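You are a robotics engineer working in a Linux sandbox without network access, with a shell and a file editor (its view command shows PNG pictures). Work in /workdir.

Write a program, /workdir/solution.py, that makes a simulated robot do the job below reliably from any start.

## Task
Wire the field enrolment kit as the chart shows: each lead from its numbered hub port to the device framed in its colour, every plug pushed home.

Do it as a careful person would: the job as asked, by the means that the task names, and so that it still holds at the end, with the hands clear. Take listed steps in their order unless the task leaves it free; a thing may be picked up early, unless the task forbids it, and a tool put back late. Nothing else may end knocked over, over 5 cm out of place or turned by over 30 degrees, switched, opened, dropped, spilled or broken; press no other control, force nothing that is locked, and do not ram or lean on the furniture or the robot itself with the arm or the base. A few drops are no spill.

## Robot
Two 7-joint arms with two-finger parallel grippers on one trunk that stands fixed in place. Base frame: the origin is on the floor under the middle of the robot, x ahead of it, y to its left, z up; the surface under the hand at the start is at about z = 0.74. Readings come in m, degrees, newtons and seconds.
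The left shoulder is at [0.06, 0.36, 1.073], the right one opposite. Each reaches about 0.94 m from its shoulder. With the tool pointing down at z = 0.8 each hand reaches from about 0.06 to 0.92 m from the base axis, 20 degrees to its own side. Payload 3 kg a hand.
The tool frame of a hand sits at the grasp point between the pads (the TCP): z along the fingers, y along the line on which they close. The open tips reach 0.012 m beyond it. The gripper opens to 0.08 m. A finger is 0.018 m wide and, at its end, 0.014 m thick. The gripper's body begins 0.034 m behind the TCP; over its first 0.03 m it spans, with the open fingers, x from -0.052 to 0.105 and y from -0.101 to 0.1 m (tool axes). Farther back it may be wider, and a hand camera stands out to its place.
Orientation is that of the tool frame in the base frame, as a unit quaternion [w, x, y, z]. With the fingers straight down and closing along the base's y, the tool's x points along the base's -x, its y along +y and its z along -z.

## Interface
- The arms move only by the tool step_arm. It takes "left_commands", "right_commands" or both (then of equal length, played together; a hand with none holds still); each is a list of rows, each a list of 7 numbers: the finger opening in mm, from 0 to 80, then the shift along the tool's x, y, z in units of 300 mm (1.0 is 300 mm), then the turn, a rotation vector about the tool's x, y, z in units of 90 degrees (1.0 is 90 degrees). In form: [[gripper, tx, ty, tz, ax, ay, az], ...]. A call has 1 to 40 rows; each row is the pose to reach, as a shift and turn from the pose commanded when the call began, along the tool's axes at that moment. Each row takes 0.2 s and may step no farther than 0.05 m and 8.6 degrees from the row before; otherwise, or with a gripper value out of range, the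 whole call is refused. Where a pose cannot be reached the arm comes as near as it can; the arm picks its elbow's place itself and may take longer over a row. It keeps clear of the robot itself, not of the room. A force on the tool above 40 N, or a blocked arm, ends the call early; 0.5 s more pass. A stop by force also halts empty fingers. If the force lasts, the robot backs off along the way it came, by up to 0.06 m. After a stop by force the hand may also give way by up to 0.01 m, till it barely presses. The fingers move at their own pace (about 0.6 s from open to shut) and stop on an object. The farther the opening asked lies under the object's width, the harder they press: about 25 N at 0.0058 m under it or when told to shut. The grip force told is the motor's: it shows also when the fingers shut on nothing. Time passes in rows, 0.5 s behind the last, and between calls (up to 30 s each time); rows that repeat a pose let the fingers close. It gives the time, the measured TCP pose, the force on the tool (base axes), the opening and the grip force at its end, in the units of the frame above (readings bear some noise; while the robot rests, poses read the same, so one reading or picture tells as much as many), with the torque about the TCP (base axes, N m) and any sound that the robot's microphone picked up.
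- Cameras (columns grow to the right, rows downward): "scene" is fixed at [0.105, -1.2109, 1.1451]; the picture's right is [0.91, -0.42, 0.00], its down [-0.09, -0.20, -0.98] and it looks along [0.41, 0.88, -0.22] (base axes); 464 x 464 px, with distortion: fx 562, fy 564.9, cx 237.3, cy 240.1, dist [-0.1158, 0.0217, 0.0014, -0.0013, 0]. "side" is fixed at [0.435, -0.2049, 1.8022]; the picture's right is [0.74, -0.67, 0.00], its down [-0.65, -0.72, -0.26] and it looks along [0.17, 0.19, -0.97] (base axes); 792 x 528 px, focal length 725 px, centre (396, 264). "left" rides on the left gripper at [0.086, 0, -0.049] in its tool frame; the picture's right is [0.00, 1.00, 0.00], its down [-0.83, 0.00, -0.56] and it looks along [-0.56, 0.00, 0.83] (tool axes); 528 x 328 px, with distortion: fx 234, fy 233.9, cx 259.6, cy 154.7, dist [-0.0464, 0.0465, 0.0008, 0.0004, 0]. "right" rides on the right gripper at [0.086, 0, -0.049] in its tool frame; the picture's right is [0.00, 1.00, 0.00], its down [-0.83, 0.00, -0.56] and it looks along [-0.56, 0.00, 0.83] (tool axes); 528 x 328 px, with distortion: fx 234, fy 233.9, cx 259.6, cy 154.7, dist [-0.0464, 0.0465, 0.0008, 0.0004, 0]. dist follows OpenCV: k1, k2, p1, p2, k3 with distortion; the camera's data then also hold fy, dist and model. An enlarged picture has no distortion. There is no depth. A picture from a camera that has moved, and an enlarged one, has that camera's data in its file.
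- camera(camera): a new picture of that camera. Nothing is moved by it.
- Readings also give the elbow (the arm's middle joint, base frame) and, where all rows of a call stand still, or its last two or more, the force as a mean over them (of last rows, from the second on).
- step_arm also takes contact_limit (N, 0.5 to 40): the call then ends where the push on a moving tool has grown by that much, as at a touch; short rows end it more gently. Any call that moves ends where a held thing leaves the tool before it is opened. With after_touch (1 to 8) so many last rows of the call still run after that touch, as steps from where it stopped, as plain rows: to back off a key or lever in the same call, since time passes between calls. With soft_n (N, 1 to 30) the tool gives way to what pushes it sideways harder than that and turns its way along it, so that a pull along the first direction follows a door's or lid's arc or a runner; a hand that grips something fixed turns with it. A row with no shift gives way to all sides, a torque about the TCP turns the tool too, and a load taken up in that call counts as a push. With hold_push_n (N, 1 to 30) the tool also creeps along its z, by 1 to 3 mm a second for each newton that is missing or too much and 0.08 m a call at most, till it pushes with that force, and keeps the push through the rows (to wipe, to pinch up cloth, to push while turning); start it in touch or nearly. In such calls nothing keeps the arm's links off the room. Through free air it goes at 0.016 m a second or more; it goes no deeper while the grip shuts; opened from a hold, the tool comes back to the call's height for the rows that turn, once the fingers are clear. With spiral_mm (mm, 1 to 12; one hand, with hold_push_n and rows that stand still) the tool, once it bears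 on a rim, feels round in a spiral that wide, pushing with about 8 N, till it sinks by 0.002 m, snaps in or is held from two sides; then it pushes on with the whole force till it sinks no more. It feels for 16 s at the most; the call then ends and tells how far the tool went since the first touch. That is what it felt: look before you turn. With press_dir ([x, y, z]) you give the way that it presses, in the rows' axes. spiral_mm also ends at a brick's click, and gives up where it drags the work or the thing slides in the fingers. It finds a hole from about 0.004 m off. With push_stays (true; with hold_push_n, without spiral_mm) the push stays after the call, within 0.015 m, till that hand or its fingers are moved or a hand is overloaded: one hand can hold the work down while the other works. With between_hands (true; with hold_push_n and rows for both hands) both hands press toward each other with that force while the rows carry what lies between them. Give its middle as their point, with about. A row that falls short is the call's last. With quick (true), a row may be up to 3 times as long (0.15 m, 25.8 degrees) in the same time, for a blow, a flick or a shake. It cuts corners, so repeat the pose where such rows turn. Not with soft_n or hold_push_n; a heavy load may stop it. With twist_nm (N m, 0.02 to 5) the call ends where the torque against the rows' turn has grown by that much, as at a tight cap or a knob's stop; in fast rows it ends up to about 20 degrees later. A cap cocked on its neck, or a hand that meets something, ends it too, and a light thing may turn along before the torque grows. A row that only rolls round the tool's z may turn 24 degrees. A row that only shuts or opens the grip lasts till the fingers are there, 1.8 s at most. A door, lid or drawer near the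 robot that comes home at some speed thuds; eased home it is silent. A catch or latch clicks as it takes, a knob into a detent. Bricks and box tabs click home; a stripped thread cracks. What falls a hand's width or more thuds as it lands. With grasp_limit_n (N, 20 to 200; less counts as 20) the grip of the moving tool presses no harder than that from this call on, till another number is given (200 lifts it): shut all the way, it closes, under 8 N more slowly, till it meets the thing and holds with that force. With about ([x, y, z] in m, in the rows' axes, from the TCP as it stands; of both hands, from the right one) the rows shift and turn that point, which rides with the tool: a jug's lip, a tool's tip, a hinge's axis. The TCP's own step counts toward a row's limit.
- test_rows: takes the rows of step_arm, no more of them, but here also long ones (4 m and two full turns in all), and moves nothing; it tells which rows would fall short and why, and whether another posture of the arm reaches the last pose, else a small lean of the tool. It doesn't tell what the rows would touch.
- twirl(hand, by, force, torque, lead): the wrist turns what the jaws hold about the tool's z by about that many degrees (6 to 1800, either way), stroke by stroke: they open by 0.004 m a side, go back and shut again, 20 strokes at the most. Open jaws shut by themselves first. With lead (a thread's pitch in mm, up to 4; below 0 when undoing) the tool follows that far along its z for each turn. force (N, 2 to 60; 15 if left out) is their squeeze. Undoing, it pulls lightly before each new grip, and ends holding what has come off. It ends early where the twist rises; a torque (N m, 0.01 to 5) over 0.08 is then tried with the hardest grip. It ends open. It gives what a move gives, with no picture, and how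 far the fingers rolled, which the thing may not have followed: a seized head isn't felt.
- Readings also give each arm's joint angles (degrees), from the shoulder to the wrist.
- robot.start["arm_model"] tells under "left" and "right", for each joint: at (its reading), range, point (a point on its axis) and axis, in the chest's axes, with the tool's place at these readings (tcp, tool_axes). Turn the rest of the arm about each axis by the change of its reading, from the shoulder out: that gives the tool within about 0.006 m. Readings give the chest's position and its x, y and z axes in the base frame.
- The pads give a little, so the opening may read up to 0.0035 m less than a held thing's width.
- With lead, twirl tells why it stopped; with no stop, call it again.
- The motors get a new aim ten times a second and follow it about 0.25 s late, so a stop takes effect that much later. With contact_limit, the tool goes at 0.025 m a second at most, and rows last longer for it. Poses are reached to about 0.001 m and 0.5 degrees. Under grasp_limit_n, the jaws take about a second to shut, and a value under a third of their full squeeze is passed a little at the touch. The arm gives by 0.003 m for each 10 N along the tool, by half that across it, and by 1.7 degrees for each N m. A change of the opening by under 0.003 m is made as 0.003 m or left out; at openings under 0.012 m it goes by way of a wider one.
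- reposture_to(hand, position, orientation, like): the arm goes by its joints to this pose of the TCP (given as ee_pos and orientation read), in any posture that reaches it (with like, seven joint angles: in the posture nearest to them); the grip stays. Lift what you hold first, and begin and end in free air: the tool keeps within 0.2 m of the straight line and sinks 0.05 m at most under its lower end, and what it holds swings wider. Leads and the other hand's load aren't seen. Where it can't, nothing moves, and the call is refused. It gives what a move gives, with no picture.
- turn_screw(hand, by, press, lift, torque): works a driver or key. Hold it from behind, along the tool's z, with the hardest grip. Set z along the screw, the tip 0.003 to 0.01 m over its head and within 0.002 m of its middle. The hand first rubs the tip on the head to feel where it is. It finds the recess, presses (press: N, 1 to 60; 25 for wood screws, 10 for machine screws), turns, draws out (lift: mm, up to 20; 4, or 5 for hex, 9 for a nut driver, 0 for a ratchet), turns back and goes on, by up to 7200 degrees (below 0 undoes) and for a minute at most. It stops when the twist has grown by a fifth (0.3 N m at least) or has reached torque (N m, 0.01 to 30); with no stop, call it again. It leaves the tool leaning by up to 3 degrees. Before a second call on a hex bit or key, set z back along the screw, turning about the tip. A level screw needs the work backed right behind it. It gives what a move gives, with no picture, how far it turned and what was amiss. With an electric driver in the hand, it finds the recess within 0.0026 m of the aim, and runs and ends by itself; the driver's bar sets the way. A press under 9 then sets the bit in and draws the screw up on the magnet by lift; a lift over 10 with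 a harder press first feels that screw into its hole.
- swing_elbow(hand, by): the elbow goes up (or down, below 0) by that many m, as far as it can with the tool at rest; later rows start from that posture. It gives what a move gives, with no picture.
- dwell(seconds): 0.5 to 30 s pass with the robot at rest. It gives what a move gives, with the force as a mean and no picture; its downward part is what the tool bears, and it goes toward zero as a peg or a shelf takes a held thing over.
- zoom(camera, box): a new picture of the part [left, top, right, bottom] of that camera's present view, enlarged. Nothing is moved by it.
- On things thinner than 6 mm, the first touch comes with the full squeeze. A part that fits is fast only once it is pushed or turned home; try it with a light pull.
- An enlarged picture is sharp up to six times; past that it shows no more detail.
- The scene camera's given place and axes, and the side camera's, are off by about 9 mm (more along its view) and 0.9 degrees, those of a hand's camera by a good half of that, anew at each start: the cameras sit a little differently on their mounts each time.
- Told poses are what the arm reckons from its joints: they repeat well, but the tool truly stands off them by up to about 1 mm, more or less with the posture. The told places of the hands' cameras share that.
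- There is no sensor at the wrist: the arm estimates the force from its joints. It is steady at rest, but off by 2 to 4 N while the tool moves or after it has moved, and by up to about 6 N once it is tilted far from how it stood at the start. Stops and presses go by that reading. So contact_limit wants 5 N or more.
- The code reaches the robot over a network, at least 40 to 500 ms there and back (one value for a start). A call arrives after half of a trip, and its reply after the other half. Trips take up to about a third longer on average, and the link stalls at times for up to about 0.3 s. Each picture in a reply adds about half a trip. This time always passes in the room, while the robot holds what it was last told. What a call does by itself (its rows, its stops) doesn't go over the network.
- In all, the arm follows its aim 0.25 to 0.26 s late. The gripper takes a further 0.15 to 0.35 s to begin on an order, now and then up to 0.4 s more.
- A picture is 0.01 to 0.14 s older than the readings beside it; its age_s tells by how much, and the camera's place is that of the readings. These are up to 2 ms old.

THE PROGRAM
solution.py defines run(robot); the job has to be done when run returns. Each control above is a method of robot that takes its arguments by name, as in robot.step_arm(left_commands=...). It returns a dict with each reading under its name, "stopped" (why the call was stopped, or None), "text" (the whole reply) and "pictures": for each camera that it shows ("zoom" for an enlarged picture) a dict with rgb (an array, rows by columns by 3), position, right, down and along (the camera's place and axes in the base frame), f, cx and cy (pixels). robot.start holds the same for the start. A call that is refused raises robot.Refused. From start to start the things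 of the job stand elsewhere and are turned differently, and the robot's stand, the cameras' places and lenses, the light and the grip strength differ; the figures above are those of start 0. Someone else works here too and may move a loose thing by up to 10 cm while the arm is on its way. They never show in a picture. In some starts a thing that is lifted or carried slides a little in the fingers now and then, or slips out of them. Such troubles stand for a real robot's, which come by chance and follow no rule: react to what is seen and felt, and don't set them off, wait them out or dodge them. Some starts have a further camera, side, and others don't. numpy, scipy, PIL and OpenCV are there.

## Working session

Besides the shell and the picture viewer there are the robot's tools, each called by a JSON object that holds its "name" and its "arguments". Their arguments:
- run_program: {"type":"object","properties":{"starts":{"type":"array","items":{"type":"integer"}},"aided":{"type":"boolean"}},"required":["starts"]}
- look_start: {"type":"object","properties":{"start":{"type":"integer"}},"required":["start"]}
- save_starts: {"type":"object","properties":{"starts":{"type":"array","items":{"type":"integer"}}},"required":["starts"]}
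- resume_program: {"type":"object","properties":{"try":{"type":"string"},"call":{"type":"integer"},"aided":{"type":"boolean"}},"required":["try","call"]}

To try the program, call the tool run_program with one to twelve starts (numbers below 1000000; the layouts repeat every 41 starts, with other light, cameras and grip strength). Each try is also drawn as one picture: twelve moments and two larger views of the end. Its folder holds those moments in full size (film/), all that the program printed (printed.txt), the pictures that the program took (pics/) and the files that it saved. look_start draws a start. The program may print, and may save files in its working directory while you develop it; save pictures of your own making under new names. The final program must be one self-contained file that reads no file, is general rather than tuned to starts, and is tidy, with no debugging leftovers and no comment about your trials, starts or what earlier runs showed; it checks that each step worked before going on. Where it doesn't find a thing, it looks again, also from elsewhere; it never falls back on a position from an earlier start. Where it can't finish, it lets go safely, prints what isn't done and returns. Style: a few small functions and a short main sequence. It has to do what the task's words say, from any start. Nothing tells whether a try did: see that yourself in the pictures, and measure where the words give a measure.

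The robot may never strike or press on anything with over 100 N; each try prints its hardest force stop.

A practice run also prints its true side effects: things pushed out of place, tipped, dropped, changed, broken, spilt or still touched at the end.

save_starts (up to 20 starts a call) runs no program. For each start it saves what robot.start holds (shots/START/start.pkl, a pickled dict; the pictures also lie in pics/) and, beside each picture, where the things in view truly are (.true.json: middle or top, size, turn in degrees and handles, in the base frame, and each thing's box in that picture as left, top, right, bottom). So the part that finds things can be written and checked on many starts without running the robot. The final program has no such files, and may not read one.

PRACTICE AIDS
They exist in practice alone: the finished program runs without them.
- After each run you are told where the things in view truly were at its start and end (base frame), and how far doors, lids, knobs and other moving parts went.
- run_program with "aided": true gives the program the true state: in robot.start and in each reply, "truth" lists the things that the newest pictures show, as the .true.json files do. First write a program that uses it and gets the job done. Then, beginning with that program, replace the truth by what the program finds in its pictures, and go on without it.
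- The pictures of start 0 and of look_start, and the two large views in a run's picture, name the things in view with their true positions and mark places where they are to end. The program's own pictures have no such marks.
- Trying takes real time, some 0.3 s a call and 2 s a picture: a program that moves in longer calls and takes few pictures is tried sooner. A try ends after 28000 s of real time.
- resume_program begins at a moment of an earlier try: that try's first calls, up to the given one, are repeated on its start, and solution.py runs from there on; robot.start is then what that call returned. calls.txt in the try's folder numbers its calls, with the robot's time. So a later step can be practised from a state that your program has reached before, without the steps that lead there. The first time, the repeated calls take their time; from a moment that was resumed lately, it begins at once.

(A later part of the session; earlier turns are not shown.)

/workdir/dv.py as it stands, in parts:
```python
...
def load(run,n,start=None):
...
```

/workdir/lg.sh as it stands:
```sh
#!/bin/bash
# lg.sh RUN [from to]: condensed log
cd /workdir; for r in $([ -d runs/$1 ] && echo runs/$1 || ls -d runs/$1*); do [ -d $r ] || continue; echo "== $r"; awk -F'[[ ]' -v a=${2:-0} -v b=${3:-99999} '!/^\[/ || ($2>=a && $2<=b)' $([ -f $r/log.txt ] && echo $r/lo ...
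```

View /workdir/v/m.png

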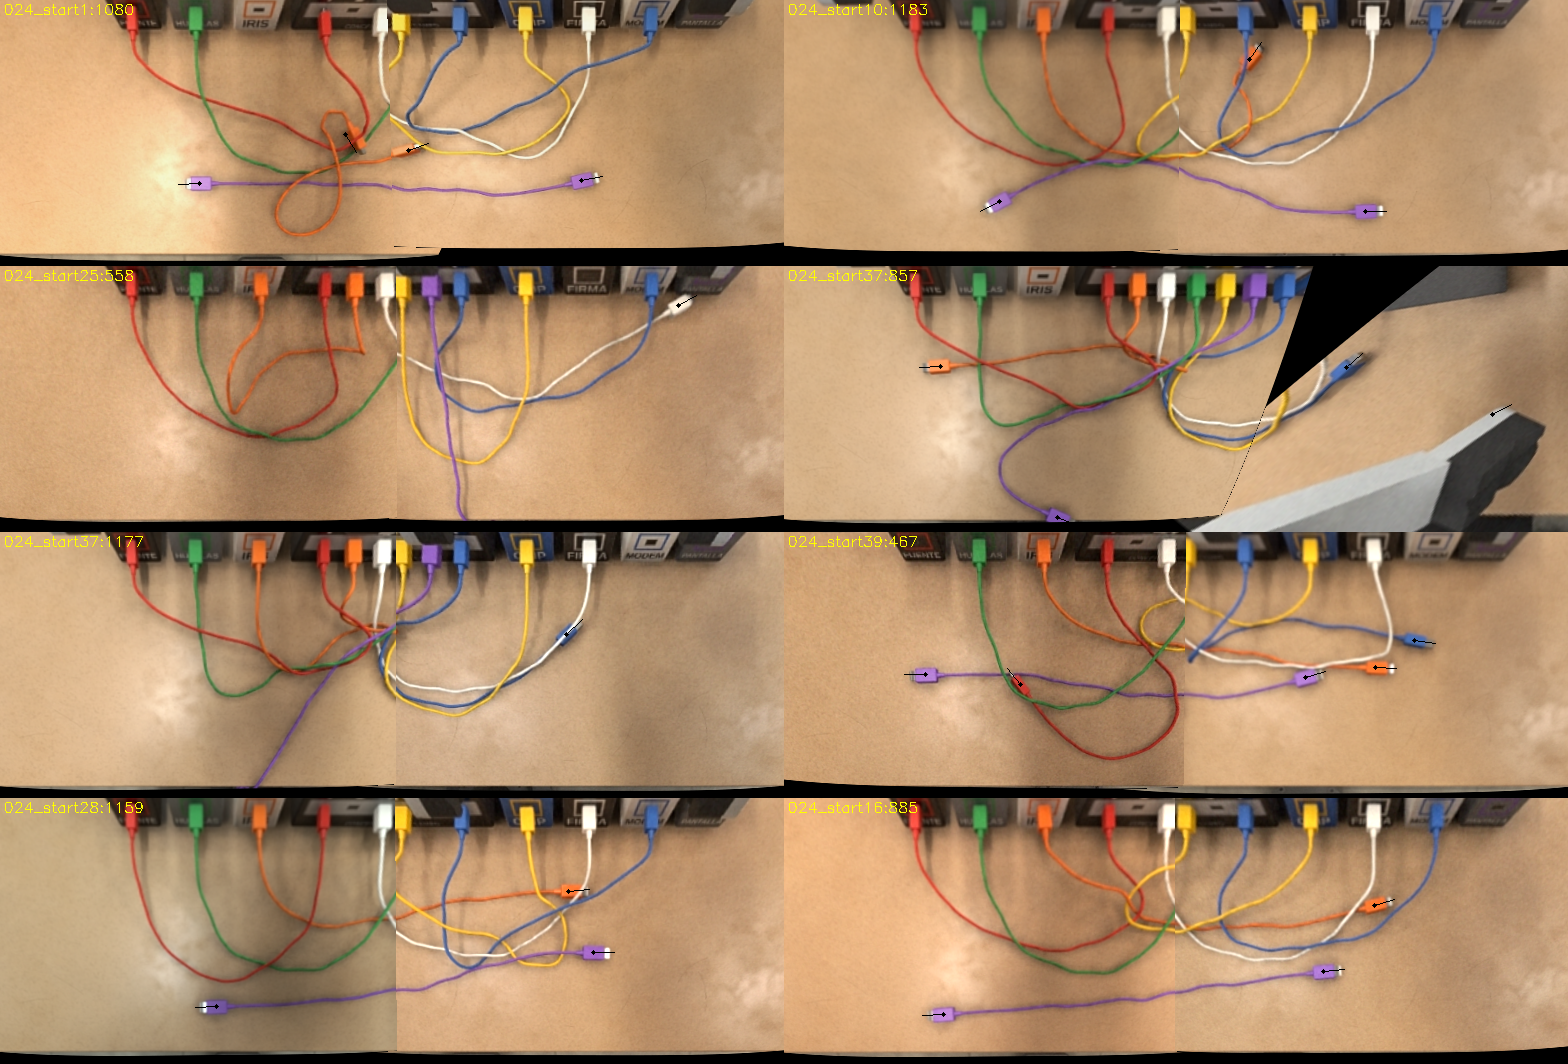

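```bash
cd /workdir && python3 sm.py 024_start25 "pur("; python3 sm.py 024_start37 "pur("; W=220 ./lg.sh 024_start37 795 900 | head -70
```

```text
== runs/024_start25 20 attempts; real 2185 s
   252 pur(-189 379 70) hub l b6 s0 c-0.01  h0.0/3 IN
== runs/024_start37 55 attempts; real 3419 s
   502 pur(-214 309 84) hub r b6 s0 c-0.02  h0.3/2 IN
   801 pur(-294 -183 -99) dev r b0 s90 c0.88  reach NOLOOK
   812 pur(-294 -183 -100) dev r b0 s-90 c0.90  lay reach
   1009 pur(-316 168 -107) dev l b6 s0 c0.94  reach NOLOOK
   1024 pur(-316 168 -106) dev l b0 s90 c0.95  reach NOLOOK
   1036 pur(-316 169 -106) dev l b0 s-90 c0.99  reach NOLOOK
   1050 pur(-317 168 -110) dev l b7 s0 c1.04  reach NOLOOK
== runs/024_start37
[801 2529] survey -> 3: pur(-294 -183 -99 1.00)
[801 2529] handle pur(-294 -183 -99 1.00) device r (-302.4 -181.7 20.5 -9 25 -0) b0 s90 c0.88 
[802 2533] > right hand out of reach, approached as far as the arm can: row 7 (row 7: joint 4 at its end (1 is at the shoulder); short by 0.037 m and 4 degrees)
[804 2536] unwind right J[-11,-84,82,174,82,78,2] J[37,-50,5,170,4,60,38]
[805 2538] > right hand out of reach, approached as far as the arm can: row 3 (row 3: joint 2, 4 at its end (1 is at the shoulder); short by 0.027 m and 3 degree
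[805 2538] look_closely -> None
[812 2552] survey -> 3: 
[812 2552] handle pur(-294 -183 -100 1.00) device r (-285.6 -184.5 20.5 170 25 0) b0 s-90 c0.90 
[814 2556] unwind right J[-55,-58,81,129,59,92,-3] J[14,-22,35,148,16,52,36]
[816 2561] look_closely -> r (-286.3 -184.6 20.5 169 25 0) b0 s-90 c1.05
[818 2566] r to (-286.3 -184.6 20.5 169 25 0) at (-285.6 -185.6 21.1 169.2 24.9 0.2) F [-0. 2. 3.] op 37.2 STOP
[819 2571] r to (-285.6 -185.6 21.1) at (-285.9 -184.6 21 169.2 24.9 0.2) F [-3. 3. 5.] op 28.9 
[819 2571] pick -> ok
[819 2571] lay_down pur(-294 -183 -100 1.00)
[819 2573] free_spot -> ('(-237.5 170.5 21 220 24.9 0)', False)
[820 2649] r to (-237.5 170.5 51 220 24.9 0) at (-235.8 170.5 51.7 219.7 24.9 -0) F [-2. 1. -0.] op 28.9 
[821 2655] r to (-236.8 170.5 21) at (-235.8 170.8 21.2 219.6 24.9 -0.1) F [-1. 1. 2.] op 28.9 
[827 2681] > right hand out of reach, approached as far as the arm can: row 12 (row 12: the arm is stretched; short by 0.011 m and 3 degrees)
[828 2685] > right hand out of reach, approached as far as the arm can: row 18 (row 18: joint 7 at its end (1 is at the shoulder); short by 0.008 m and 9 degrees
[829 2685] unwind right J[-47,61,20,34,-12,92,44] J[10,86,-103,95,89,101,119]
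[830 2686] > right hand out of reach, approached as far as the arm can: row 2 (row 2: joint 7 at its end (1 is at the shoulder); short by 0.028 m and 8 degrees)
[833 2691] > right hand out of reach, approached as far as the arm can: row 2 (row 2: joint 7 at its end (1 is at the shoulder); short by 0.009 m and 8 degrees)
[834 2691] unwind right J[10,86,-103,95,88,101,119] J[11,85,-102,95,87,100,119]
[835 2692] > right hand out of reach, approached as far as the arm can: row 2 (row 2: joint 7 at its end (1 is at the shoulder); short by 0.039 m and 8 degrees)
[836 2693] > right hand out of reach, approached as far as the arm can: row 2 (row 2: joint 7 at its end (1 is at the shoulder); short by 0.009 m and 8 degrees)
[837 2694] unwind right J[10,87,-104,96,90,102,119] J[12,82,-100,96,85,98,119]
[838 2695] > right hand out of reach, approached as far as the arm can: row 2 (row 2: joint 7 at its end (1 is at the shoulder); short by 0.039 m and 8 degrees)
[842 2700] > right hand out of reach, approached as far as the arm can: row 2 (row 2: joint 7 at its end (1 is at the shoulder); short by 0.009 m and 8 degrees)
[843 2701] unwind right J[11,87,-104,96,89,101,119] J[12,82,-101,96,85,98,119]
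[844 2702] > right hand out of reach, approached as far as the arm can: row 2 (row 2: joint 7 at its end (1 is at the shoulder); short by 0.02 m and 8 degrees)
[845 2703] > right hand out of reach, approached as far as the arm can: row 2 (row 2: joint 7 at its end (1 is at the shoulder); short by 0.009 m and 8 degrees)
[846 2704] unwind right J[10,89,-106,96,92,104,118] J[12,80,-99,96,83,96,119]
[847 2705] > right hand out of reach, approached as far as the arm can: row 2 (row 2: joint 7 at its end (1 is at the shoulder); short by 0.019 m and 7 degrees)
[851 2709] > right hand out of reach, approached as far as the arm can: row 2 (row 2: joint 7 at its end (1 is at the shoulder); short by 0.009 m and 8 degrees)
[852 2710] unwind right J[11,88,-105,97,90,102,119] J[12,85,-103,97,87,100,119]
[853 2711] > right hand out of reach, approached as far as the arm can: row 2 (row 2: joint 7 at its end (1 is at the shoulder); short by 0.025 m and 8 degrees)
[854 2712] > right hand out of reach, approached as far as the arm can: row 2 (row 2: joint 7 at its end (1 is at the shoulder); short by 0.009 m and 8 degrees)
[855 2712] unwind right J[12,87,-104,97,89,101,119] J[12,84,-102,97,87,99,119]
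[856 2713] > right hand out of reach, approached as far as the arm can: row 2 (row 2: joint 7 at its end (1 is at the shoulder); short by 0.025 m and 8 degrees)
[857 2714] survey -> 4: pur(-319 169 -113 1.00) blu(-105 -244 -49 0.69) whi(-172 -452 -62 0.82)
[857 2714] handle whi(-172 -452 -62 0.82) device r (-176.4 -443.5 14.8 -62 14 -0) b10 s0 c0.05 
[858 2715] > right hand out of reach, approached as far as the arm can: row 2 (row 2: joint 7 at its end (1 is at the shoulder); short by 0.009 m and 8 degrees)
[859 2716] unwind right J[12,86,-103,98,88,100,119] J[13,85,-102,98,87,100,119]
[860 2717] > right hand out of reach, approached as far as the arm can: row 2 (row 2: joint 7 at its end (1 is at the shoulder); short by 0.015 m and 8 degrees)
[861 2718] > right hand out of reach, approached as far as the arm can: row 2 (row 2: joint 7 at its end (1 is at the shoulder); short by 0.009 m and 8 degrees)
[862 2719] unwind right J[13,85,-102,98,87,100,119] J[13,83,-101,98,85,98,119]
[863 2719] > right hand out of reach, approached as far as the arm can: row 2 (row 2: joint 7 at its end (1 is at the shoulder); short by 0.015 m and 8 degrees)
[863 2720] look_closely -> None
[866 2723] > right hand out of reach, approached as far as the arm can: row 2 (row 2: joint 7 at its end (1 is at the shoulder); short by 0.008 m and 8 degrees)
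[867 2724] unwind right J[13,83,-101,98,85,98,119] J[14,80,-100,98,83,96,119]
[868 2725] > right hand out of reach, approached as far as the arm can: row 2 (row 2: joint 7 at its end (1 is at the shoulder); short by 0.026 m and 7 degrees)
[869 2726] > right hand out of reach, approached as far as the arm can: row 2 (row 2: joint 7 at its end (1 is at the shoulder); short by 0.009 m and 8 degrees)
[870 2727] unwind right J[13,85,-102,98,87,99,118] J[14,79,-99,98,82,95,119]
[871 2728] > right hand out of reach, approached as far as the arm can: row 2 (row 2: joint 7 at its end (1 is at the shoulder); short by 0.025 m and 7 degrees)
[874 2731] > right hand out of reach, approached as far as the arm can: row 2 (row 2: joint 7 at its end (1 is at the shoulder); short by 0.009 m and 8 degrees)
[875 2732] unwind right J[12,89,-106,99,90,103,119] J[13,87,-104,99,89,101,119]
[876 2733] > right hand out of reach, approached as far as the arm can: row 2 (row 2: joint 7 at its end (1 is at the shoulder); short by 0.039 m and 8 degrees)
[877 2734] > right hand out of reach, approached as far as the arm can: row 2 (row 2: joint 7 at its end (1 is at the shoulder); short by 0.009 m and 8 degrees)
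[878 2734] unwind right J[13,87,-104,99,89,101,119] J[13,87,-104,99,89,101,119]
[879 2735] > right hand out of reach, approached as far as the arm can: row 2 (row 2: joint 7 at its end (1 is at the shoulder); short by 0.039 m and 8 degrees)
[883 2740] > right hand out of reach, approached as far as the arm can: row 2 (row 2: joint 7 at its end (1 is at the shoulder); short by 0.009 m and 8 degrees)
[884 2741] unwind right J[13,87,-104,99,89,101,119] J[13,86,-103,99,87,100,119]
[885 2742] > right hand out of reach, approached as far as the arm can: row 2 (row 2: joint 7 at its end (1 is at the shoulder); short by 0.022 m and 8 degrees)
[886 2742] > right hand out of reach, approached as far as the arm can: row 2 (row 2: joint 7 at its end (1 is at the shoulder); short by 0.009 m and 8 degrees)
[887 2743] unwind right J[13,86,-103,99,87,100,119] J[13,86,-103,99,87,100,119]
[888 2744] > right hand out of reach, approached as far as the arm can: row 2 (row 2: joint 7 at its end (1 is at the shoulder); short by 0.022 m and 8 degrees)
[892 2749] > right hand out of reach, approached as far as the arm can: row 2 (row 2: joint 7 at its end (1 is at the shoulder); short by 0.009 m and 8 degrees)
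[893 2749] unwind right J[13,86,-103,99,87,100,119] J[13,84,-102,99,86,99,119]
[894 2750] > right hand out of reach, approached as far as the arm can: row 2 (row 2: joint 7 at its end (1 is at the shoulder); short by 0.025 m and 8 degrees)
```

```bash
cd /workdir && W=220 ./lg.sh 024_start39 497 511; W=220 ./lg.sh 024_start16 317 340;  W=220 ./lg.sh 024_start25 286 318; W=220 ./lg.sh 024_start1 708 800
```

```text
== runs/024_start39
[497 1934] survey -> 5: 
[497 1934] handle red(-178 223 38 0.84) device l (-182.7 219.3 17.8 38 14 0) b6 s0 c0.26 
[499 1938] look_closely -> l (-181.1 220.6 17.8 38 14 0) b6 s0 c0.37
[501 1946] l to (-181.1 220.6 17.8 38 14 0) at (-180.9 220.5 18.5 37.9 14.1 0.1) F [ 1. -0. 2.] op 16.4 
[502 1952] l to (-181 220.6 18.1) at (-181 220.7 18.6 37.8 13.9 -0.3) F [-1. -0. 1.] op 11.2 
[502 1952] pick -> ok
[502 1952] plug_in ('red', 'device')
[503 1967] > stopped in row 8 (left hand): the force on the tool passed its limit at 48 N (the readings are from after the stop); the commanded pose is now the mea
[503 1967] l to (-53 360.1 52.6 0 13.9 0) at (-152.5 315.3 64.9 3.3 15.9 -1.7) F [ 6. -7. -1.] op 11.2 STOP
[503 1967] plug_in -> False
[503 1967] lay_down red(-178 223 38 0.84)
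[503 1967] free_spot -> ('(-122.7 311.3 18.6 38 13.9 0)', False)
[504 1984] l to (-122.7 311.3 48.6 38 13.9 0) at (-122.8 311.4 47.1 38.2 13.5 0.4) F [-0. 0. 0.] op 11.2 
[505 1997] l to (-122.8 311.3 18.6) at (-122.5 311.2 19.4 38.1 13.3 0.3) F [ 0. -0. 5.] op 11.2 
[511 2025] survey -> 5: red(-122 312 32 0.97) ^red8
[511 2025] handle red(-122 312 32 0.97) device l (-127.6 308 18.6 32 24 0) b7 s0 c0.21 
== runs/024_start16
[317 1036] survey -> 9: 
[317 1036] handle ora(-220 35 157 0.99) device r (-214.5 32.3 16.6 157 14 -4) b6 s0 c0.05 
[320 1045] look_closely -> r (-217 32.8 17.8 152 14 0) b6 s0 c0.13
[322 1049] r to (-217 32.8 17.8 152 14 0) at (-217.4 33.3 17.5 152.4 14.1 0) F [ 1. -1. -1.] op 21.8 
[323 1052] r to (-217.2 33 17.7) at (-217.2 33.1 17.5 152.4 14.1 0) F [ 1. -1. -1.] op 16.1 
[323 1052] pick -> ok
[323 1052] plug_in ('orange', 'device')
[325 1106] see_held -> lift 0.8 tilt -4
[327 1134] r to (-21 197 52.7 0 14.1 0) at (-27.9 197 53.6 -0.4 14.2 0) F [ 0. -2. -2.] op 16 STOP
[328 1140] r to (-23) at (-25.3 197 53.7 -0.5 14 -0.1) F [-9. -6. 1.] op 16 
[329 1144] r to (-19.2) at (-24 197 53.4 -0.6 13.8 -0) F [-17. -8. 2.] op 16 
[330 1149] r to (-16.7) at (-21.1 197.1 52.8 -0.4 13.7 -0.1) F [-18. -8. 2.] op 16 
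[331 1151] > stopped in row 3 (right hand): the force on the tool passed its limit at 43 N (the readings are from after the stop); the commanded pose is now the me
[331 1151] r to (-12.6) at (-20.9 197.2 52.8 -0.5 13.4 -0.4) F [-8. -7. 2.] op 16 STOP
[332 1155] > heard: snap
[332 1155] > stopped in row 3 (right hand): the force on the tool passed its limit at 45 N (the readings are from after the stop); the commanded pose is now the me
[332 1155] r to (-11.5) at (-19.8 197.4 52.2 -0.7 13 -0.8) F [-3. -5. 1.] op 16 STOP
[333 1156] r to (-19.8) at (-19.8 197.4 52.2 -0.7 13 -0.8) F [-2. -4. 1.] op 16 
[335 1160] plug_in -> True
[338 1169] unwind left J[67,-24,-103,125,-30,53,-18] J[-35,3,-4,125,0,53,-39]
== runs/024_start25
[286 1288] survey -> 7: whi(-14 -395 -64 0.96) pur(-26 -118 -9 0.60) blu(-109 -288 -139 0.88) ^ora8
[286 1288] handle ora(-107 118 142 0.90) device l (-104.6 116.2 14.8 -38 14 -0) b3 s180 c1.16 
[288 1292] look_closely -> l (-104.7 117.8 14.8 -39 14 -0) b3 s180 c1.16
[290 1295] l to (-104.7 117.8 14.8 -39 14 -0) at (-104.5 117.5 15.3 -39.1 14.1 0) F [1. 1. 1.] op 21.7 
[291 1297] l to (-104.6 117.6 15) at (-104.6 117.7 14.4 -39.1 14.1 0) F [1. 1. 1.] op 10.3 
[291 1297] pick -> ok
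[291 1297] lay_down ora(-107 118 142 0.90)
[291 1297] free_spot -> ('(-260.6 507.4 14.4 -61.9 14.1 0)', True)
[292 1355] l to (-260.6 507.4 44.4 -61.9 14.1 0) at (-260.7 507.2 44.2 -61.7 14.2 0) F [-1. 0. 0.] op 10.3 
[293 1364] l to (-260.6 507.3 14.4) at (-260.9 507.6 14.5 -61.7 14.2 0) F [1. 2. 0.] op 10.3 
[297 1373] l to (-241.3 517.8 16.8) at (-241.5 517.9 17.1 -61.7 14.2 0) F [-0. 2. 3.] op 46.4 
[298 1376] > stopped in row 1 (left hand): the force on the tool passed its limit at 40 N (the readings are from after the stop); the commanded pose is now the mea
[298 1376] l to (-241.4 517.8 16.9) at (-241.8 517.8 16.8 -61.7 14.3 -0.2) F [-0. 2. 2.] op 0 STOP
[298 1376] roll_flat -> 0.0
[310 1401] unwind left J[-151,-17,110,126,21,50,-54] J[-41,3,2,125,0,52,-39]
[318 1414] survey -> 6: ora(-240 484 114 0.96) red(-258 423 89 0.98)
[318 1414] handle ora(-240 484 114 0.96) device l (-237.6 478.9 16.6 114 14 -4) b6 s0 c0.03 
== runs/024_start1
[708 2480] survey -> 3: pur(-185 -249 -71 1.00) ora(-218 -224 -28 0.92) ^ora8
[708 2480] handle ora(-218 -224 -28 0.92) hub l (-223.3 -220.8 14.8 -28 14 -0) b6 s0 c0.01 
[711 2490] look_closely -> l (-218.9 -222.4 17.8 -29 14 -0) b6 s0 c0.11
[713 2494] l to (-218.9 -222.4 17.8 -29 14 -0) at (-218.8 -222.2 17.8 -28.9 13.8 0.1) F [-2. -1. 3.] op 21.6 
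[714 2501] l to (-218.9 -222.3 17.8) at (-218.9 -222.3 18.1 -28.9 13.8 0.1) F [-2. -1. 3.] op 10.1 
[714 2501] pick -> ok
[714 2501] lay_down ora(-218 -224 -28 0.92)
[714 2501] free_spot -> ('(-259.2 -234.7 18.1 -117.9 13.8 0)', True)
[715 2521] l to (-259.2 -234.7 48.1 -117.9 13.8 0) at (-258.6 -234.8 48.9 -117.9 14.1 -0) F [-1. -1. 0.] op 10.1 
[716 2529] l to (-258.9 -234.7 18.1) at (-259.2 -234.7 18.3 -117.8 14.1 -0) F [-1. -2. 2.] op 10.1 
[720 2547] l to (-239.6 -245 16.8) at (-239.9 -245.4 16.7 -117.8 14.1 -0) F [-1. -2. 3.] op 46.2 
[721 2550] l to (-239.7 -245.2 16.8) at (-239.5 -245.3 17.5 -117.8 14.1 -0) F [-1. -2. 4.] op 10.4 
[725 2568] l to (-259.1 -234.7 16.8) at (-259.1 -235.4 16.8 -117.8 14.1 -0) F [-1. -1. 2.] op 46.2 
[726 2571] l to (-259.1 -235 16.8) at (-259.1 -235.1 16.8 -117.8 14.1 -0) F [-0. -1. 1.] op 10.1 
[726 2571] roll_flat -> 0.0101
[736 2594] survey -> 3: ora(-249 -219 -96 0.96) ^ora9
[736 2594] handle ora(-249 -219 -96 0.96) hub l (-248.6 -211.7 15.6 -96 24 -0) b7 s0 c0.07 
[739 2604] look_closely -> l (-248.8 -210.7 14.8 -93 14 -0) b10 s0 c0.43
[741 2606] l to (-248.8 -210.7 14.8 -93 14 -0) at (-247.9 -210 14.9 -93.2 13.9 0.2) F [ 1. -0. 3.] op 22.4 
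[742 2609] l to (-248.4 -210.4 14.8) at (-248.8 -211.1 15.1 -92.8 13.8 0.2) F [ 0. -2. 5.] op 10.4 
[742 2609] pick -> ok
[742 2609] lay_down ora(-249 -219 -96 0.96)
[742 2609] free_spot -> ('(-256.8 -171.5 15.1 -121.6 13.8 0)', True)
[743 2621] l to (-256.8 -171.5 45.1 -121.6 13.8 0) at (-257.1 -171.9 44.9 -121.5 13.7 0.1) F [-0. -2. 0.] op 10.4 
[744 2629] l to (-256.9 -171.6 15.1) at (-256.7 -172 15 -121.4 13.8 0.2) F [ 0. -1. 1.] op 10.1 
[748 2658] l to (-238 -183.3 16.8) at (-237.6 -183.6 17 -121.4 13.8 0.2) F [-0. -1. 3.] op 46.2 
[749 2663] l to (-237.9 -183.4 16.9) at (-237.7 -183.6 16.9 -121.4 13.8 0.2) F [ 0. -2. 3.] op 0 
[749 2663] roll_flat -> 0.0
[752 2696] > stopped in row 12 (left hand): the force on the tool passed its limit at 62 N (the readings are from after the stop); the commanded pose is now the me
[752 2696] l to (-254.6 751.7 233.5 0 0 0) at (-239.2 179.4 180.6 -74.8 10 -0) F [ 4. -9. -3.] op 26.3 STOP
[755 2725] > stopped in row 5 (left hand): the force on the tool passed its limit at 51 N (the readings are from after the stop); the commanded pose is now the mea
[755 2725] l to (-239.2 179.4 270 0 0 0) at (-235 161.6 197.7 -58.4 9 -0.9) F [ 8. -13. -7.] op 26 STOP
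[756 2733] unwind left J[-54,15,79,143,-14,29,-39] J[-6,3,35,140,8,30,-36]
[757 2748] > stopped in row 4 (left hand): the force on the tool passed its limit at 57 N (the readings are from after the stop); the commanded pose is now the mea
[757 2748] l to (-165 250 280 0 -15 0) at (-217.8 159.2 205.7 -50.5 5.4 -2.8) F [ 3. -11. -3.] op 79.5 STOP
[758 2761] > heard: pop
[759 2765] unwind left J[-5,5,33,135,3,37,-25] J[-2,0,32,128,-1,52,31]
[762 2789] > stopped in row 6 (left hand): the force on the tool passed its limit at 48 N (the readings are from after the stop); the commanded pose is now the mea
[762 2789] l to (-254.6 751.7 233.5 0 0 0) at (-187.1 356 257.6 -1.2 -10.3 -3.8) F [ 5. -23. -6.] op 77.3 STOP
[768 2843] unwind left J[-12,21,17,109,-6,67,10] J[3,-7,4,138,4,48,2]
[770 2854] survey -> 3: ora(-10 363 61 0.76)
[770 2854] handle pur(-224 292 93 0.99) hub r (-223.8 280.7 15.6 93 24 0) b11 s0 c0.14 
[771 2866] > stopped in row 4 (left hand): the force on the tool passed its limit at 62 N (the readings are from after the stop); the commanded pose is now the mea
[771 2866] l to (-254.6 751.7 233.5 0 0 0) at (-128.9 386.9 200.9 -0.9 -12.7 -2.3) F [ 4. -24. -5.] op 77 STOP
[773 2888] look_closely -> r (-224.8 283 15.6 91 24 0) b11 s0 c0.12
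[775 2897] r to (-224.8 283 15.6 91 24 0) at (-224.4 282.6 15.7 90.9 23.9 0.1) F [ 1. 2. -0.] op 26.3 
[776 2901] r to (-224.7 282.8 15.6) at (-225.4 282.8 15.9 90.9 24 -0) F [1. 2. 0.] op 19 
[778 2908] pick -> MISS
[782 2955] unwind left J[8,10,8,112,2,73,16] J[9,-4,9,133,1,51,18]
[787 2994] > stopped in row 6 (left hand): the force on the tool passed its limit at 49 N (the readings are from after the stop); the commanded pose is now the mea
[787 2994] l to (-254.6 751.7 233.5 0 0 0) at (-187.6 361.4 255.8 -1.6 -10.2 -4.1) F [ 6. -24. -8.] op 77 STOP
[793 3046] unwind left J[2,20,2,110,-1,66,6] J[4,-7,3,137,4,49,2]
```

```bash
cd /workdir && python3 ends.py .7 024_start11:26 024_start11:54 024_start11:76 024_start11:375 024_start11:395 024_start11:457 024_start11:817 024_start11:835 024_start25:252 024_start25:286
```

```text
(no output)
```

View /workdir/v/m.png

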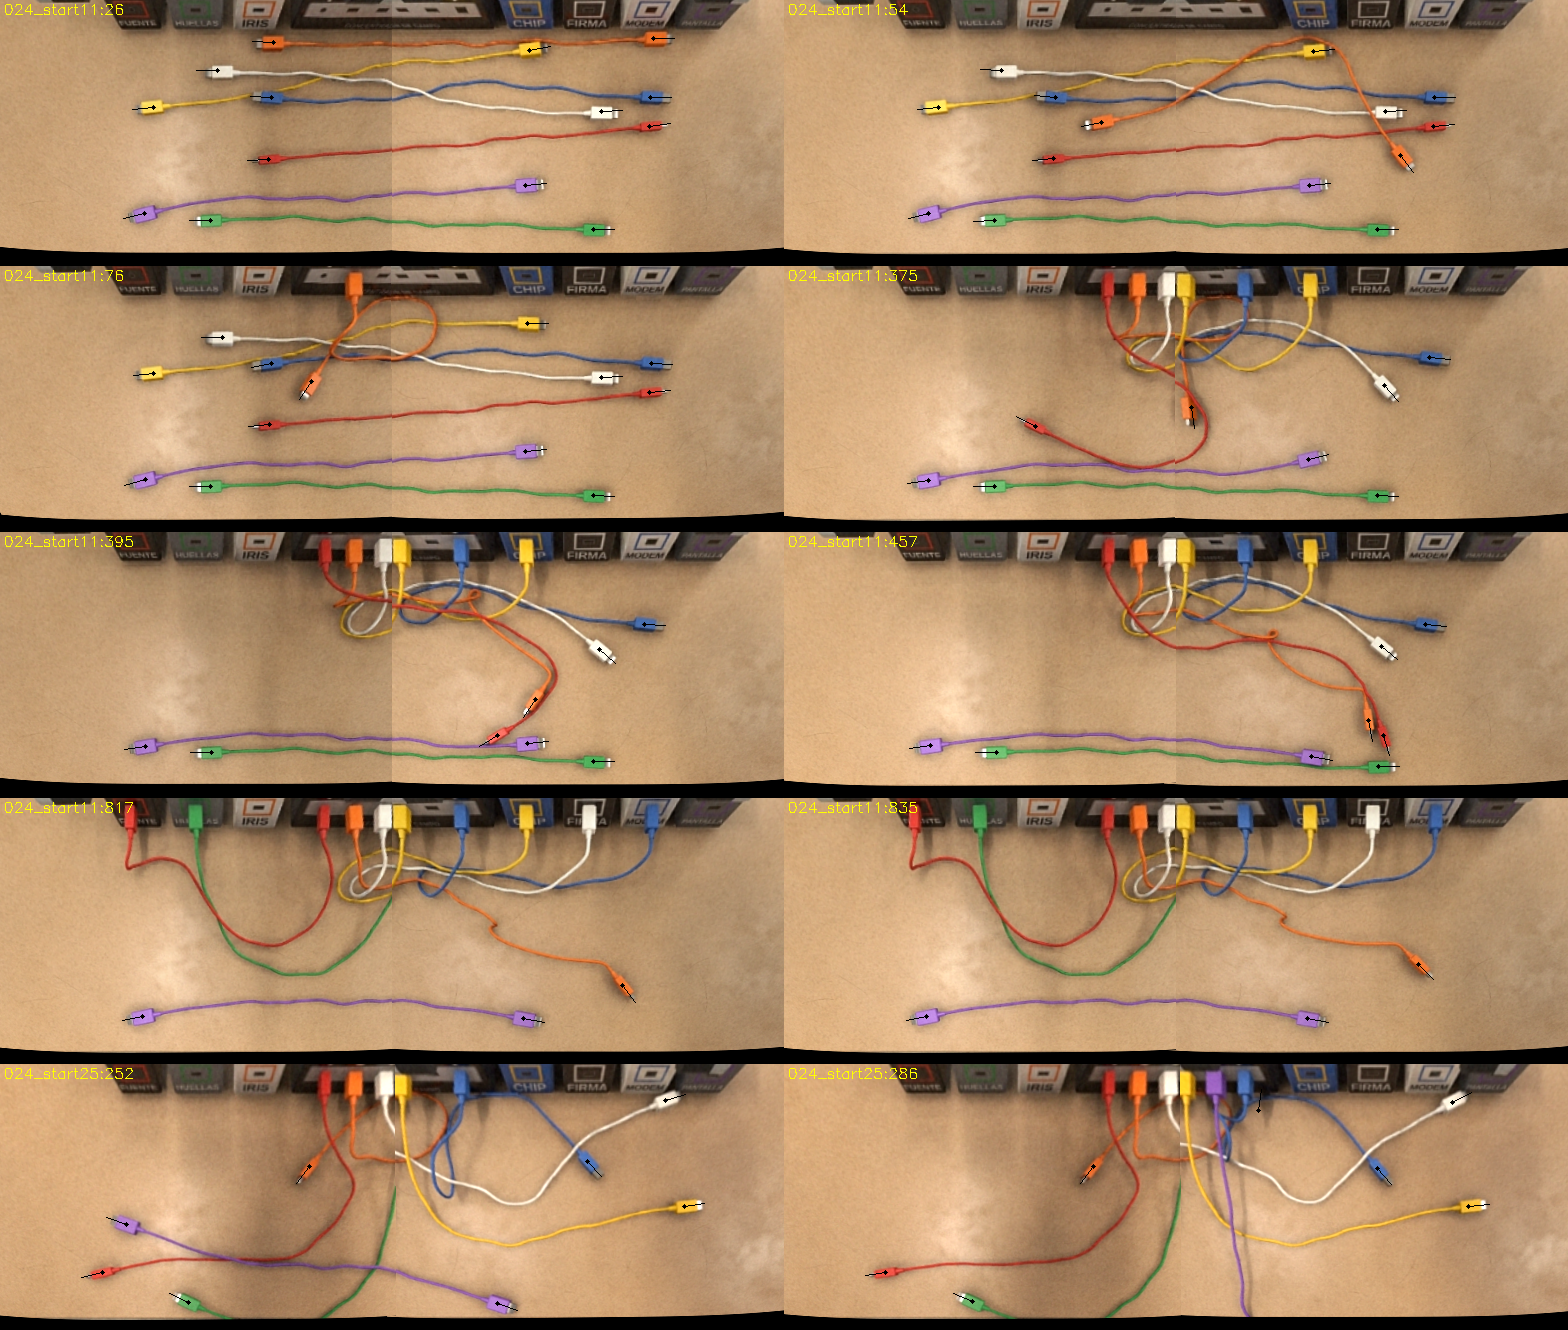

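```bash
cd /workdir && for r in runs/024*; do grep -v "start37" /dev/null; awk -v r=${r:9} '/handle|survey ->|look_closely|pick|lay_down|free_spot|plug_in|see_held/{last=$4" "$5" "$6" "$7" "$8" "$9" "$10" "$11" "$12" "$13" "$14" "$15" "$16} /out of reach/{n=$1; s=$0; sub(/.*\(row [0-9]+: /,"",s); if(last!=prev) print r,n,$5,substr(s,1,60),"<<",substr(last,1,90); prev=last}' $r/log.txt; done | sed 's/(1 is at the shoulder)//' | cut -c1-190; python3 - <<'P'
import pickle
s=pickle.load(open('/workdir/shots/0/start.pkl','rb')); print(s['arm_model']['left'])
import glob
for f in sorted(glob.glob('/workdir/shots/*/start.pkl'),key=lambda f:int(f.split('/')[-2])):
    s=pickle.load(open(f,'rb')); print(f.split('/')[-2],s['chest position'],end=' ')
P
python3 -c "import mujoco" 
```

```text
start1 [1090 left the arm is stretched; short by 0.005 m and 0.0 degrees) << free_spot -> ('(-259.6 -321.3 16.1 -105.5 31.7 0.0)', True)    
start10 [44 left joint 6 at its end ; short by 0.015 m  << free_spot -> ('(-272.2 180.7 19.5 -4.0 32.0 0.0)', False)    
start11 [187 left joint 5, 6 at its end ; short by 0.009 << plug_in -> True          
start11 [281 left joint 4 at its end ; short by 0.004 m  << handle gre(-288 -288 -90 1.00) hub l (-288.0 -282.0 14.8 -90.0 14.0 -0.0)
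start11 [291 left joint 2, 4 at its end ; short by 0.033 << handle gre(-288 -288 -90 1.00) hub l (-288.0 -278.0 14.8 -90.0 14.0 -0.0)
start11 [301 left joint 2, 4 at its end ; short by 0.022 << handle gre(-288 -288 -93 1.00) hub l (-288.0 -281.0 15.6 -93.0 24.0 -0.0)
start11 [311 left joint 2, 4 at its end ; short by 0.022 << handle gre(-288 -288 -93 1.00) hub l (-287.8 -276.7 15.6 -93.0 24.0 -0.0)
start11 [321 left joint 2, 4 at its end ; short by 0.021 << handle gre(-288 -288 -93 1.00) hub l (-287.9 -279.0 15.9 -93.0 32.0 -0.0)
start11 [331 left joint 2, 4 at its end ; short by 0.022 << handle gre(-288 -288 -93 1.00) hub l (-288.0 -282.0 14.8 -93.0 14.0 -0.0)
start11 [346 left joint 6 at its end ; short by 0.006 m  << free_spot -> ('(-144.4 -208.5 21.3 -10.0 25.0 0.0)', False)    
start11 [369 left joint 5, 6 at its end ; short by 0.014 << plug_in -> True          
start11 [451 left joint 5, 6 at its end ; short by 0.022 << free_spot -> ('(-242.7 -372.3 17.9 64.6 14.1 0.0)', True)    
start11 [539 left joint 2, 4 at its end ; short by 0.045 << handle red(-250 -296 -163 0.94) device l (-258.9 -298.3 14.8 17.0 14.0 0.0)
start11 [553 left joint 2, 4 at its end ; short by 0.01  << handle red(-252 -296 -165 0.94) device l (-260.7 -298.7 14.8 15.0 14.0 0.0)
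start11 [610 left joint 4 at its end ; short by 0.007 m  << pick -> MISS          
start11 [773 left joint 2, 4 at its end ; short by 0.018 << handle gre(-300 -142 -107 0.96) hub l (-297.1 -132.1 14.8 -107.0 14.0 -0.0)
start11 [910 left joint 2, 4 at its end ; short by 0.045 << handle pur(-275 -188 -100 0.99) device l (-283.7 -186.2 20.5 -10.0 25.0 -0.0)
start11 [927 left joint 4 at its end ; short by 0.003 m  << pick -> MISS          
start11 [983 left joint 2, 4 at its end ; short by 0.023 << handle pur(-278 -187 -101 1.00) device l (-277.8 -184.4 14.8 79.0 14.0 0.0)
start11 [1178 left joint 4 at its end ; short by 0.008 m  << pick -> MISS          
start11 [1189 left joint 4 at its end ; short by 0.028 m  << handle pur(-273 -169 -97 0.99) device l (-281.4 -167.6 20.5 -7.0 25.0 -0.0)
start11 [1206 left joint 2, 4 at its end ; short by 0.005 << pick -> MISS          
start13 [332 right the arm is stretched; short by 0.03 m and 0.0 degrees) << handle pur(-186 350 77 0.99) hub r (-188.4 341.6 17.8 77.0 32.0 -4.0)
start13 [709 right the arm is stretched; short by 0.03 m and 0.0 degrees) << handle pur(-180 349 71 0.99) hub r (-182.6 340.2 17.8 71.0 32.0 -4.0)
start13 [863 right the arm is stretched; short by 0.03 m and 0.0 degrees) << handle pur(-173 346 68 0.99) hub r (-176.7 338.0 17.8 68.0 32.0 -4.0)
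start13 [908 right joint 6 at its end ; short by 0.005 m  << free_spot -> ('(-270.4 -241.0 22.6 7.0 24.8 0.0)', False)    
start28 [901 right joint 6 at its end ; short by 0.004 m  << look_closely -> r (-267.2 -278.2 20.5 -3.0 25.0 -0.0) b0 s90 c1.03 
start3 [44 left joint 6 at its end ; short by 0.008 m  << free_spot -> ('(-236.2 300.4 23.3 -2.0 31.9 0.0)', False)    
start37 [44 right joint 6 at its end ; short by 0.007 m  << free_spot -> ('(-189.4 -211.5 21.6 10.0 25.3 0.0)', False)    
start37 [345 left joint 4, 6 at its end ; short by 0.018 << free_spot -> ('(-252.4 241.2 20.7 -8.0 24.9 0.0)', False)    
start37 [555 right joint 3 at its end ; short by 0.003 m  << see_held -> lift -0.2 tilt -1       
start37 [562 right joint 3 at its end ; short by 0.004 m  << see_held -> lift 0.3 tilt -1       
start37 [802 right joint 4 at its end ; short by 0.037 m  << handle pur(-294 -183 -99 1.00) device r (-302.4 -181.7 20.5 -9.0 25.0 -0.0)
start37 [827 right the arm is stretched; short by 0.011 m and 3.0 degrees) << free_spot -> ('(-237.5 170.5 21.0 220.0 24.9 0.0)', False)    
start37 [858 right joint 7 at its end ; short by 0.009 m  << handle whi(-172 -452 -62 0.82) device r (-176.4 -443.5 14.8 -62.0 14.0 -0.0)
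start37 [866 right joint 7 at its end ; short by 0.008 m  << look_closely -> None          
start37 [899 right joint 7 at its end ; short by 0.009 m  << handle whi(-172 -447 -62 0.82) device r (-175.0 -441.2 15.6 -62.0 24.0 -0.0)
start37 [907 right joint 7 at its end ; short by 0.008 m  << look_closely -> None          
start37 [940 right joint 7 at its end ; short by 0.008 m  << handle whi(-171 -436 -63 0.81) device r (-176.0 -425.9 15.6 -63.0 24.0 -0.0)
start37 [948 right joint 7 at its end ; short by 0.008 m  << look_closely -> None          
start37 [981 right joint 7 at its end ; short by 0.008 m  << handle whi(-176 -429 -69 0.80) device r (-178.9 -420.6 15.9 -69.0 32.0 -0.0)
start37 [989 right joint 7 at its end ; short by 0.008 m  << look_closely -> None          
start37 [1010 left joint 4 at its end ; short by 0.019 m  << handle pur(-316 168 -107 0.76) device l (-314.2 174.1 14.8 -107.0 14.0 -0.0)
start37 [1026 left joint 2, 4 at its end ; short by 0.012 << handle pur(-316 168 -106 0.77) device l (-324.2 170.7 20.5 -16.0 25.0 -0.0)
start37 [1040 left joint 2, 4 at its end ; short by 0.026 << handle pur(-316 169 -106 0.81) device l (-308.2 167.0 20.5 -196.0 25.0 0.0)
start37 [1054 left joint 2, 4 at its end ; short by 0.036 << handle pur(-317 168 -110 0.78) device l (-314.6 174.9 15.6 -110.0 24.0 -0.0)
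start39 [45 left joint 6 at its end ; short by 0.005 m  << free_spot -> ('(-216.5 300.1 20.7 -1.0 25.1 0.0)', False)    
start39 [95 left joint 6 at its end ; short by 0.004 m  << free_spot -> ('(-216.5 270.1 24.8 -1.0 25.0 0.0)', False)    
{'at': [13.07, 3.93, 6.82, 108.04, -0.49, 68.05, 20.12], 'range': [[-164.0, 164.0], [-99.0, 99.0], [-164.0, 164.0], [6.0, 174.0], [-164.0, 164.0], [-33.0, 179.0], [-209.0, 119.0]], 'point': [[0.06, 0.36, 0.0], [0.06, 0.36, 0.0], [0.0811, 0.3551, 0.3153], [0.1585, 0.3271, 0.3096], [0.5223, 0.195, 0.2427], [0.5223, 0.195, 0.2427], [0.6049, 0.1648, 0.1357]], 'axis': [[0.0, 0.0, -1.0], [0.2261, 0.9741, 0.0], [-0.0668, 0.0155, -0.9976], [0.34, 0.9404, -0.0082], [-0.8713, 0.3182, 0.3737], [0.343, 0.9393, -0.0002], [0.0, 0.0002, 1.0]], 'slides': [False, False, False, False, False, False, False], 'tcp': [0.6049, 0.1647, 0.0357], 'tool_axes': [[-1.0, -0.001, 0.0], [-0.001, 1.0, -0.0002], [0.0, -0.0002, -1.0]]}
0 [-0.0002, 0.0, 1.0729] 1 [0.0, 0.0001, 1.073] 2 [-0.0002, 0.0, 1.073] 3 [0.0, -0.0, 1.0729] 4 [-0.0, 0.0001, 1.073] 5 [-0.0001, 0.0001, 1.073] 6 [0.0, 0.0001, 1.0728] 7 [0.0, -0.0001, 1.073] 8 [-0.0001, 0.0001, 1.0729] 9 [0.0001, -0.0002, 1.073] 10 [-0.0001, -0.0002, 1.073] 11 [-0.0, 0.0001, 1.073] 12 [-0.0, 0.0001, 1.0729] 13 [-0.0, 0.0, 1.0729] 14 [0.0001, 0.0001, 1.0731] 15 [-0.0002, -0.0, 1.0732] 16 [-0.0, 0.0, 1.0731] 17 [0.0, 0.0001, 1.0731] 18 [-0.0, 0.0001, 1.0729] 19 [0.0, 0.0001, 1.0732] 20 [0.0, -0.0, 1.0731] 21 [-0.0002, -0.0001, 1.0731] 22 [-0.0, 0.0001, 1.0732] 23 [-0.0001, -0.0, 1.073] 24 [0.0001, -0.0, 1.073] 25 [0.0001, -0.0, 1.073] 26 [-0.0001, 0.0001, 1.0729] 27 [0.0, 0.0, 1.073] 28 [0.0001, 0.0001, 1.0729] 29 [0.0, 0.0001, 1.073] 30 [0.0, -0.0, 1.073] 31 [0.0002, 0.0001, 1.0728] 32 [0.0, 0.0001, 1.0731] 33 [0.0002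, -0.0, 1.0728] 34 [0.0001, -0.0001, 1.0732] 35 [0.0, 0.0, 1.0729] 36 [-0.0, 0.0002, 1.0731] 37 [0.0001, 0.0001, 1.0731] 38 [0.0002, 0.0002, 1.073] 39 [0.0, 0.0001, 1.073] 
```

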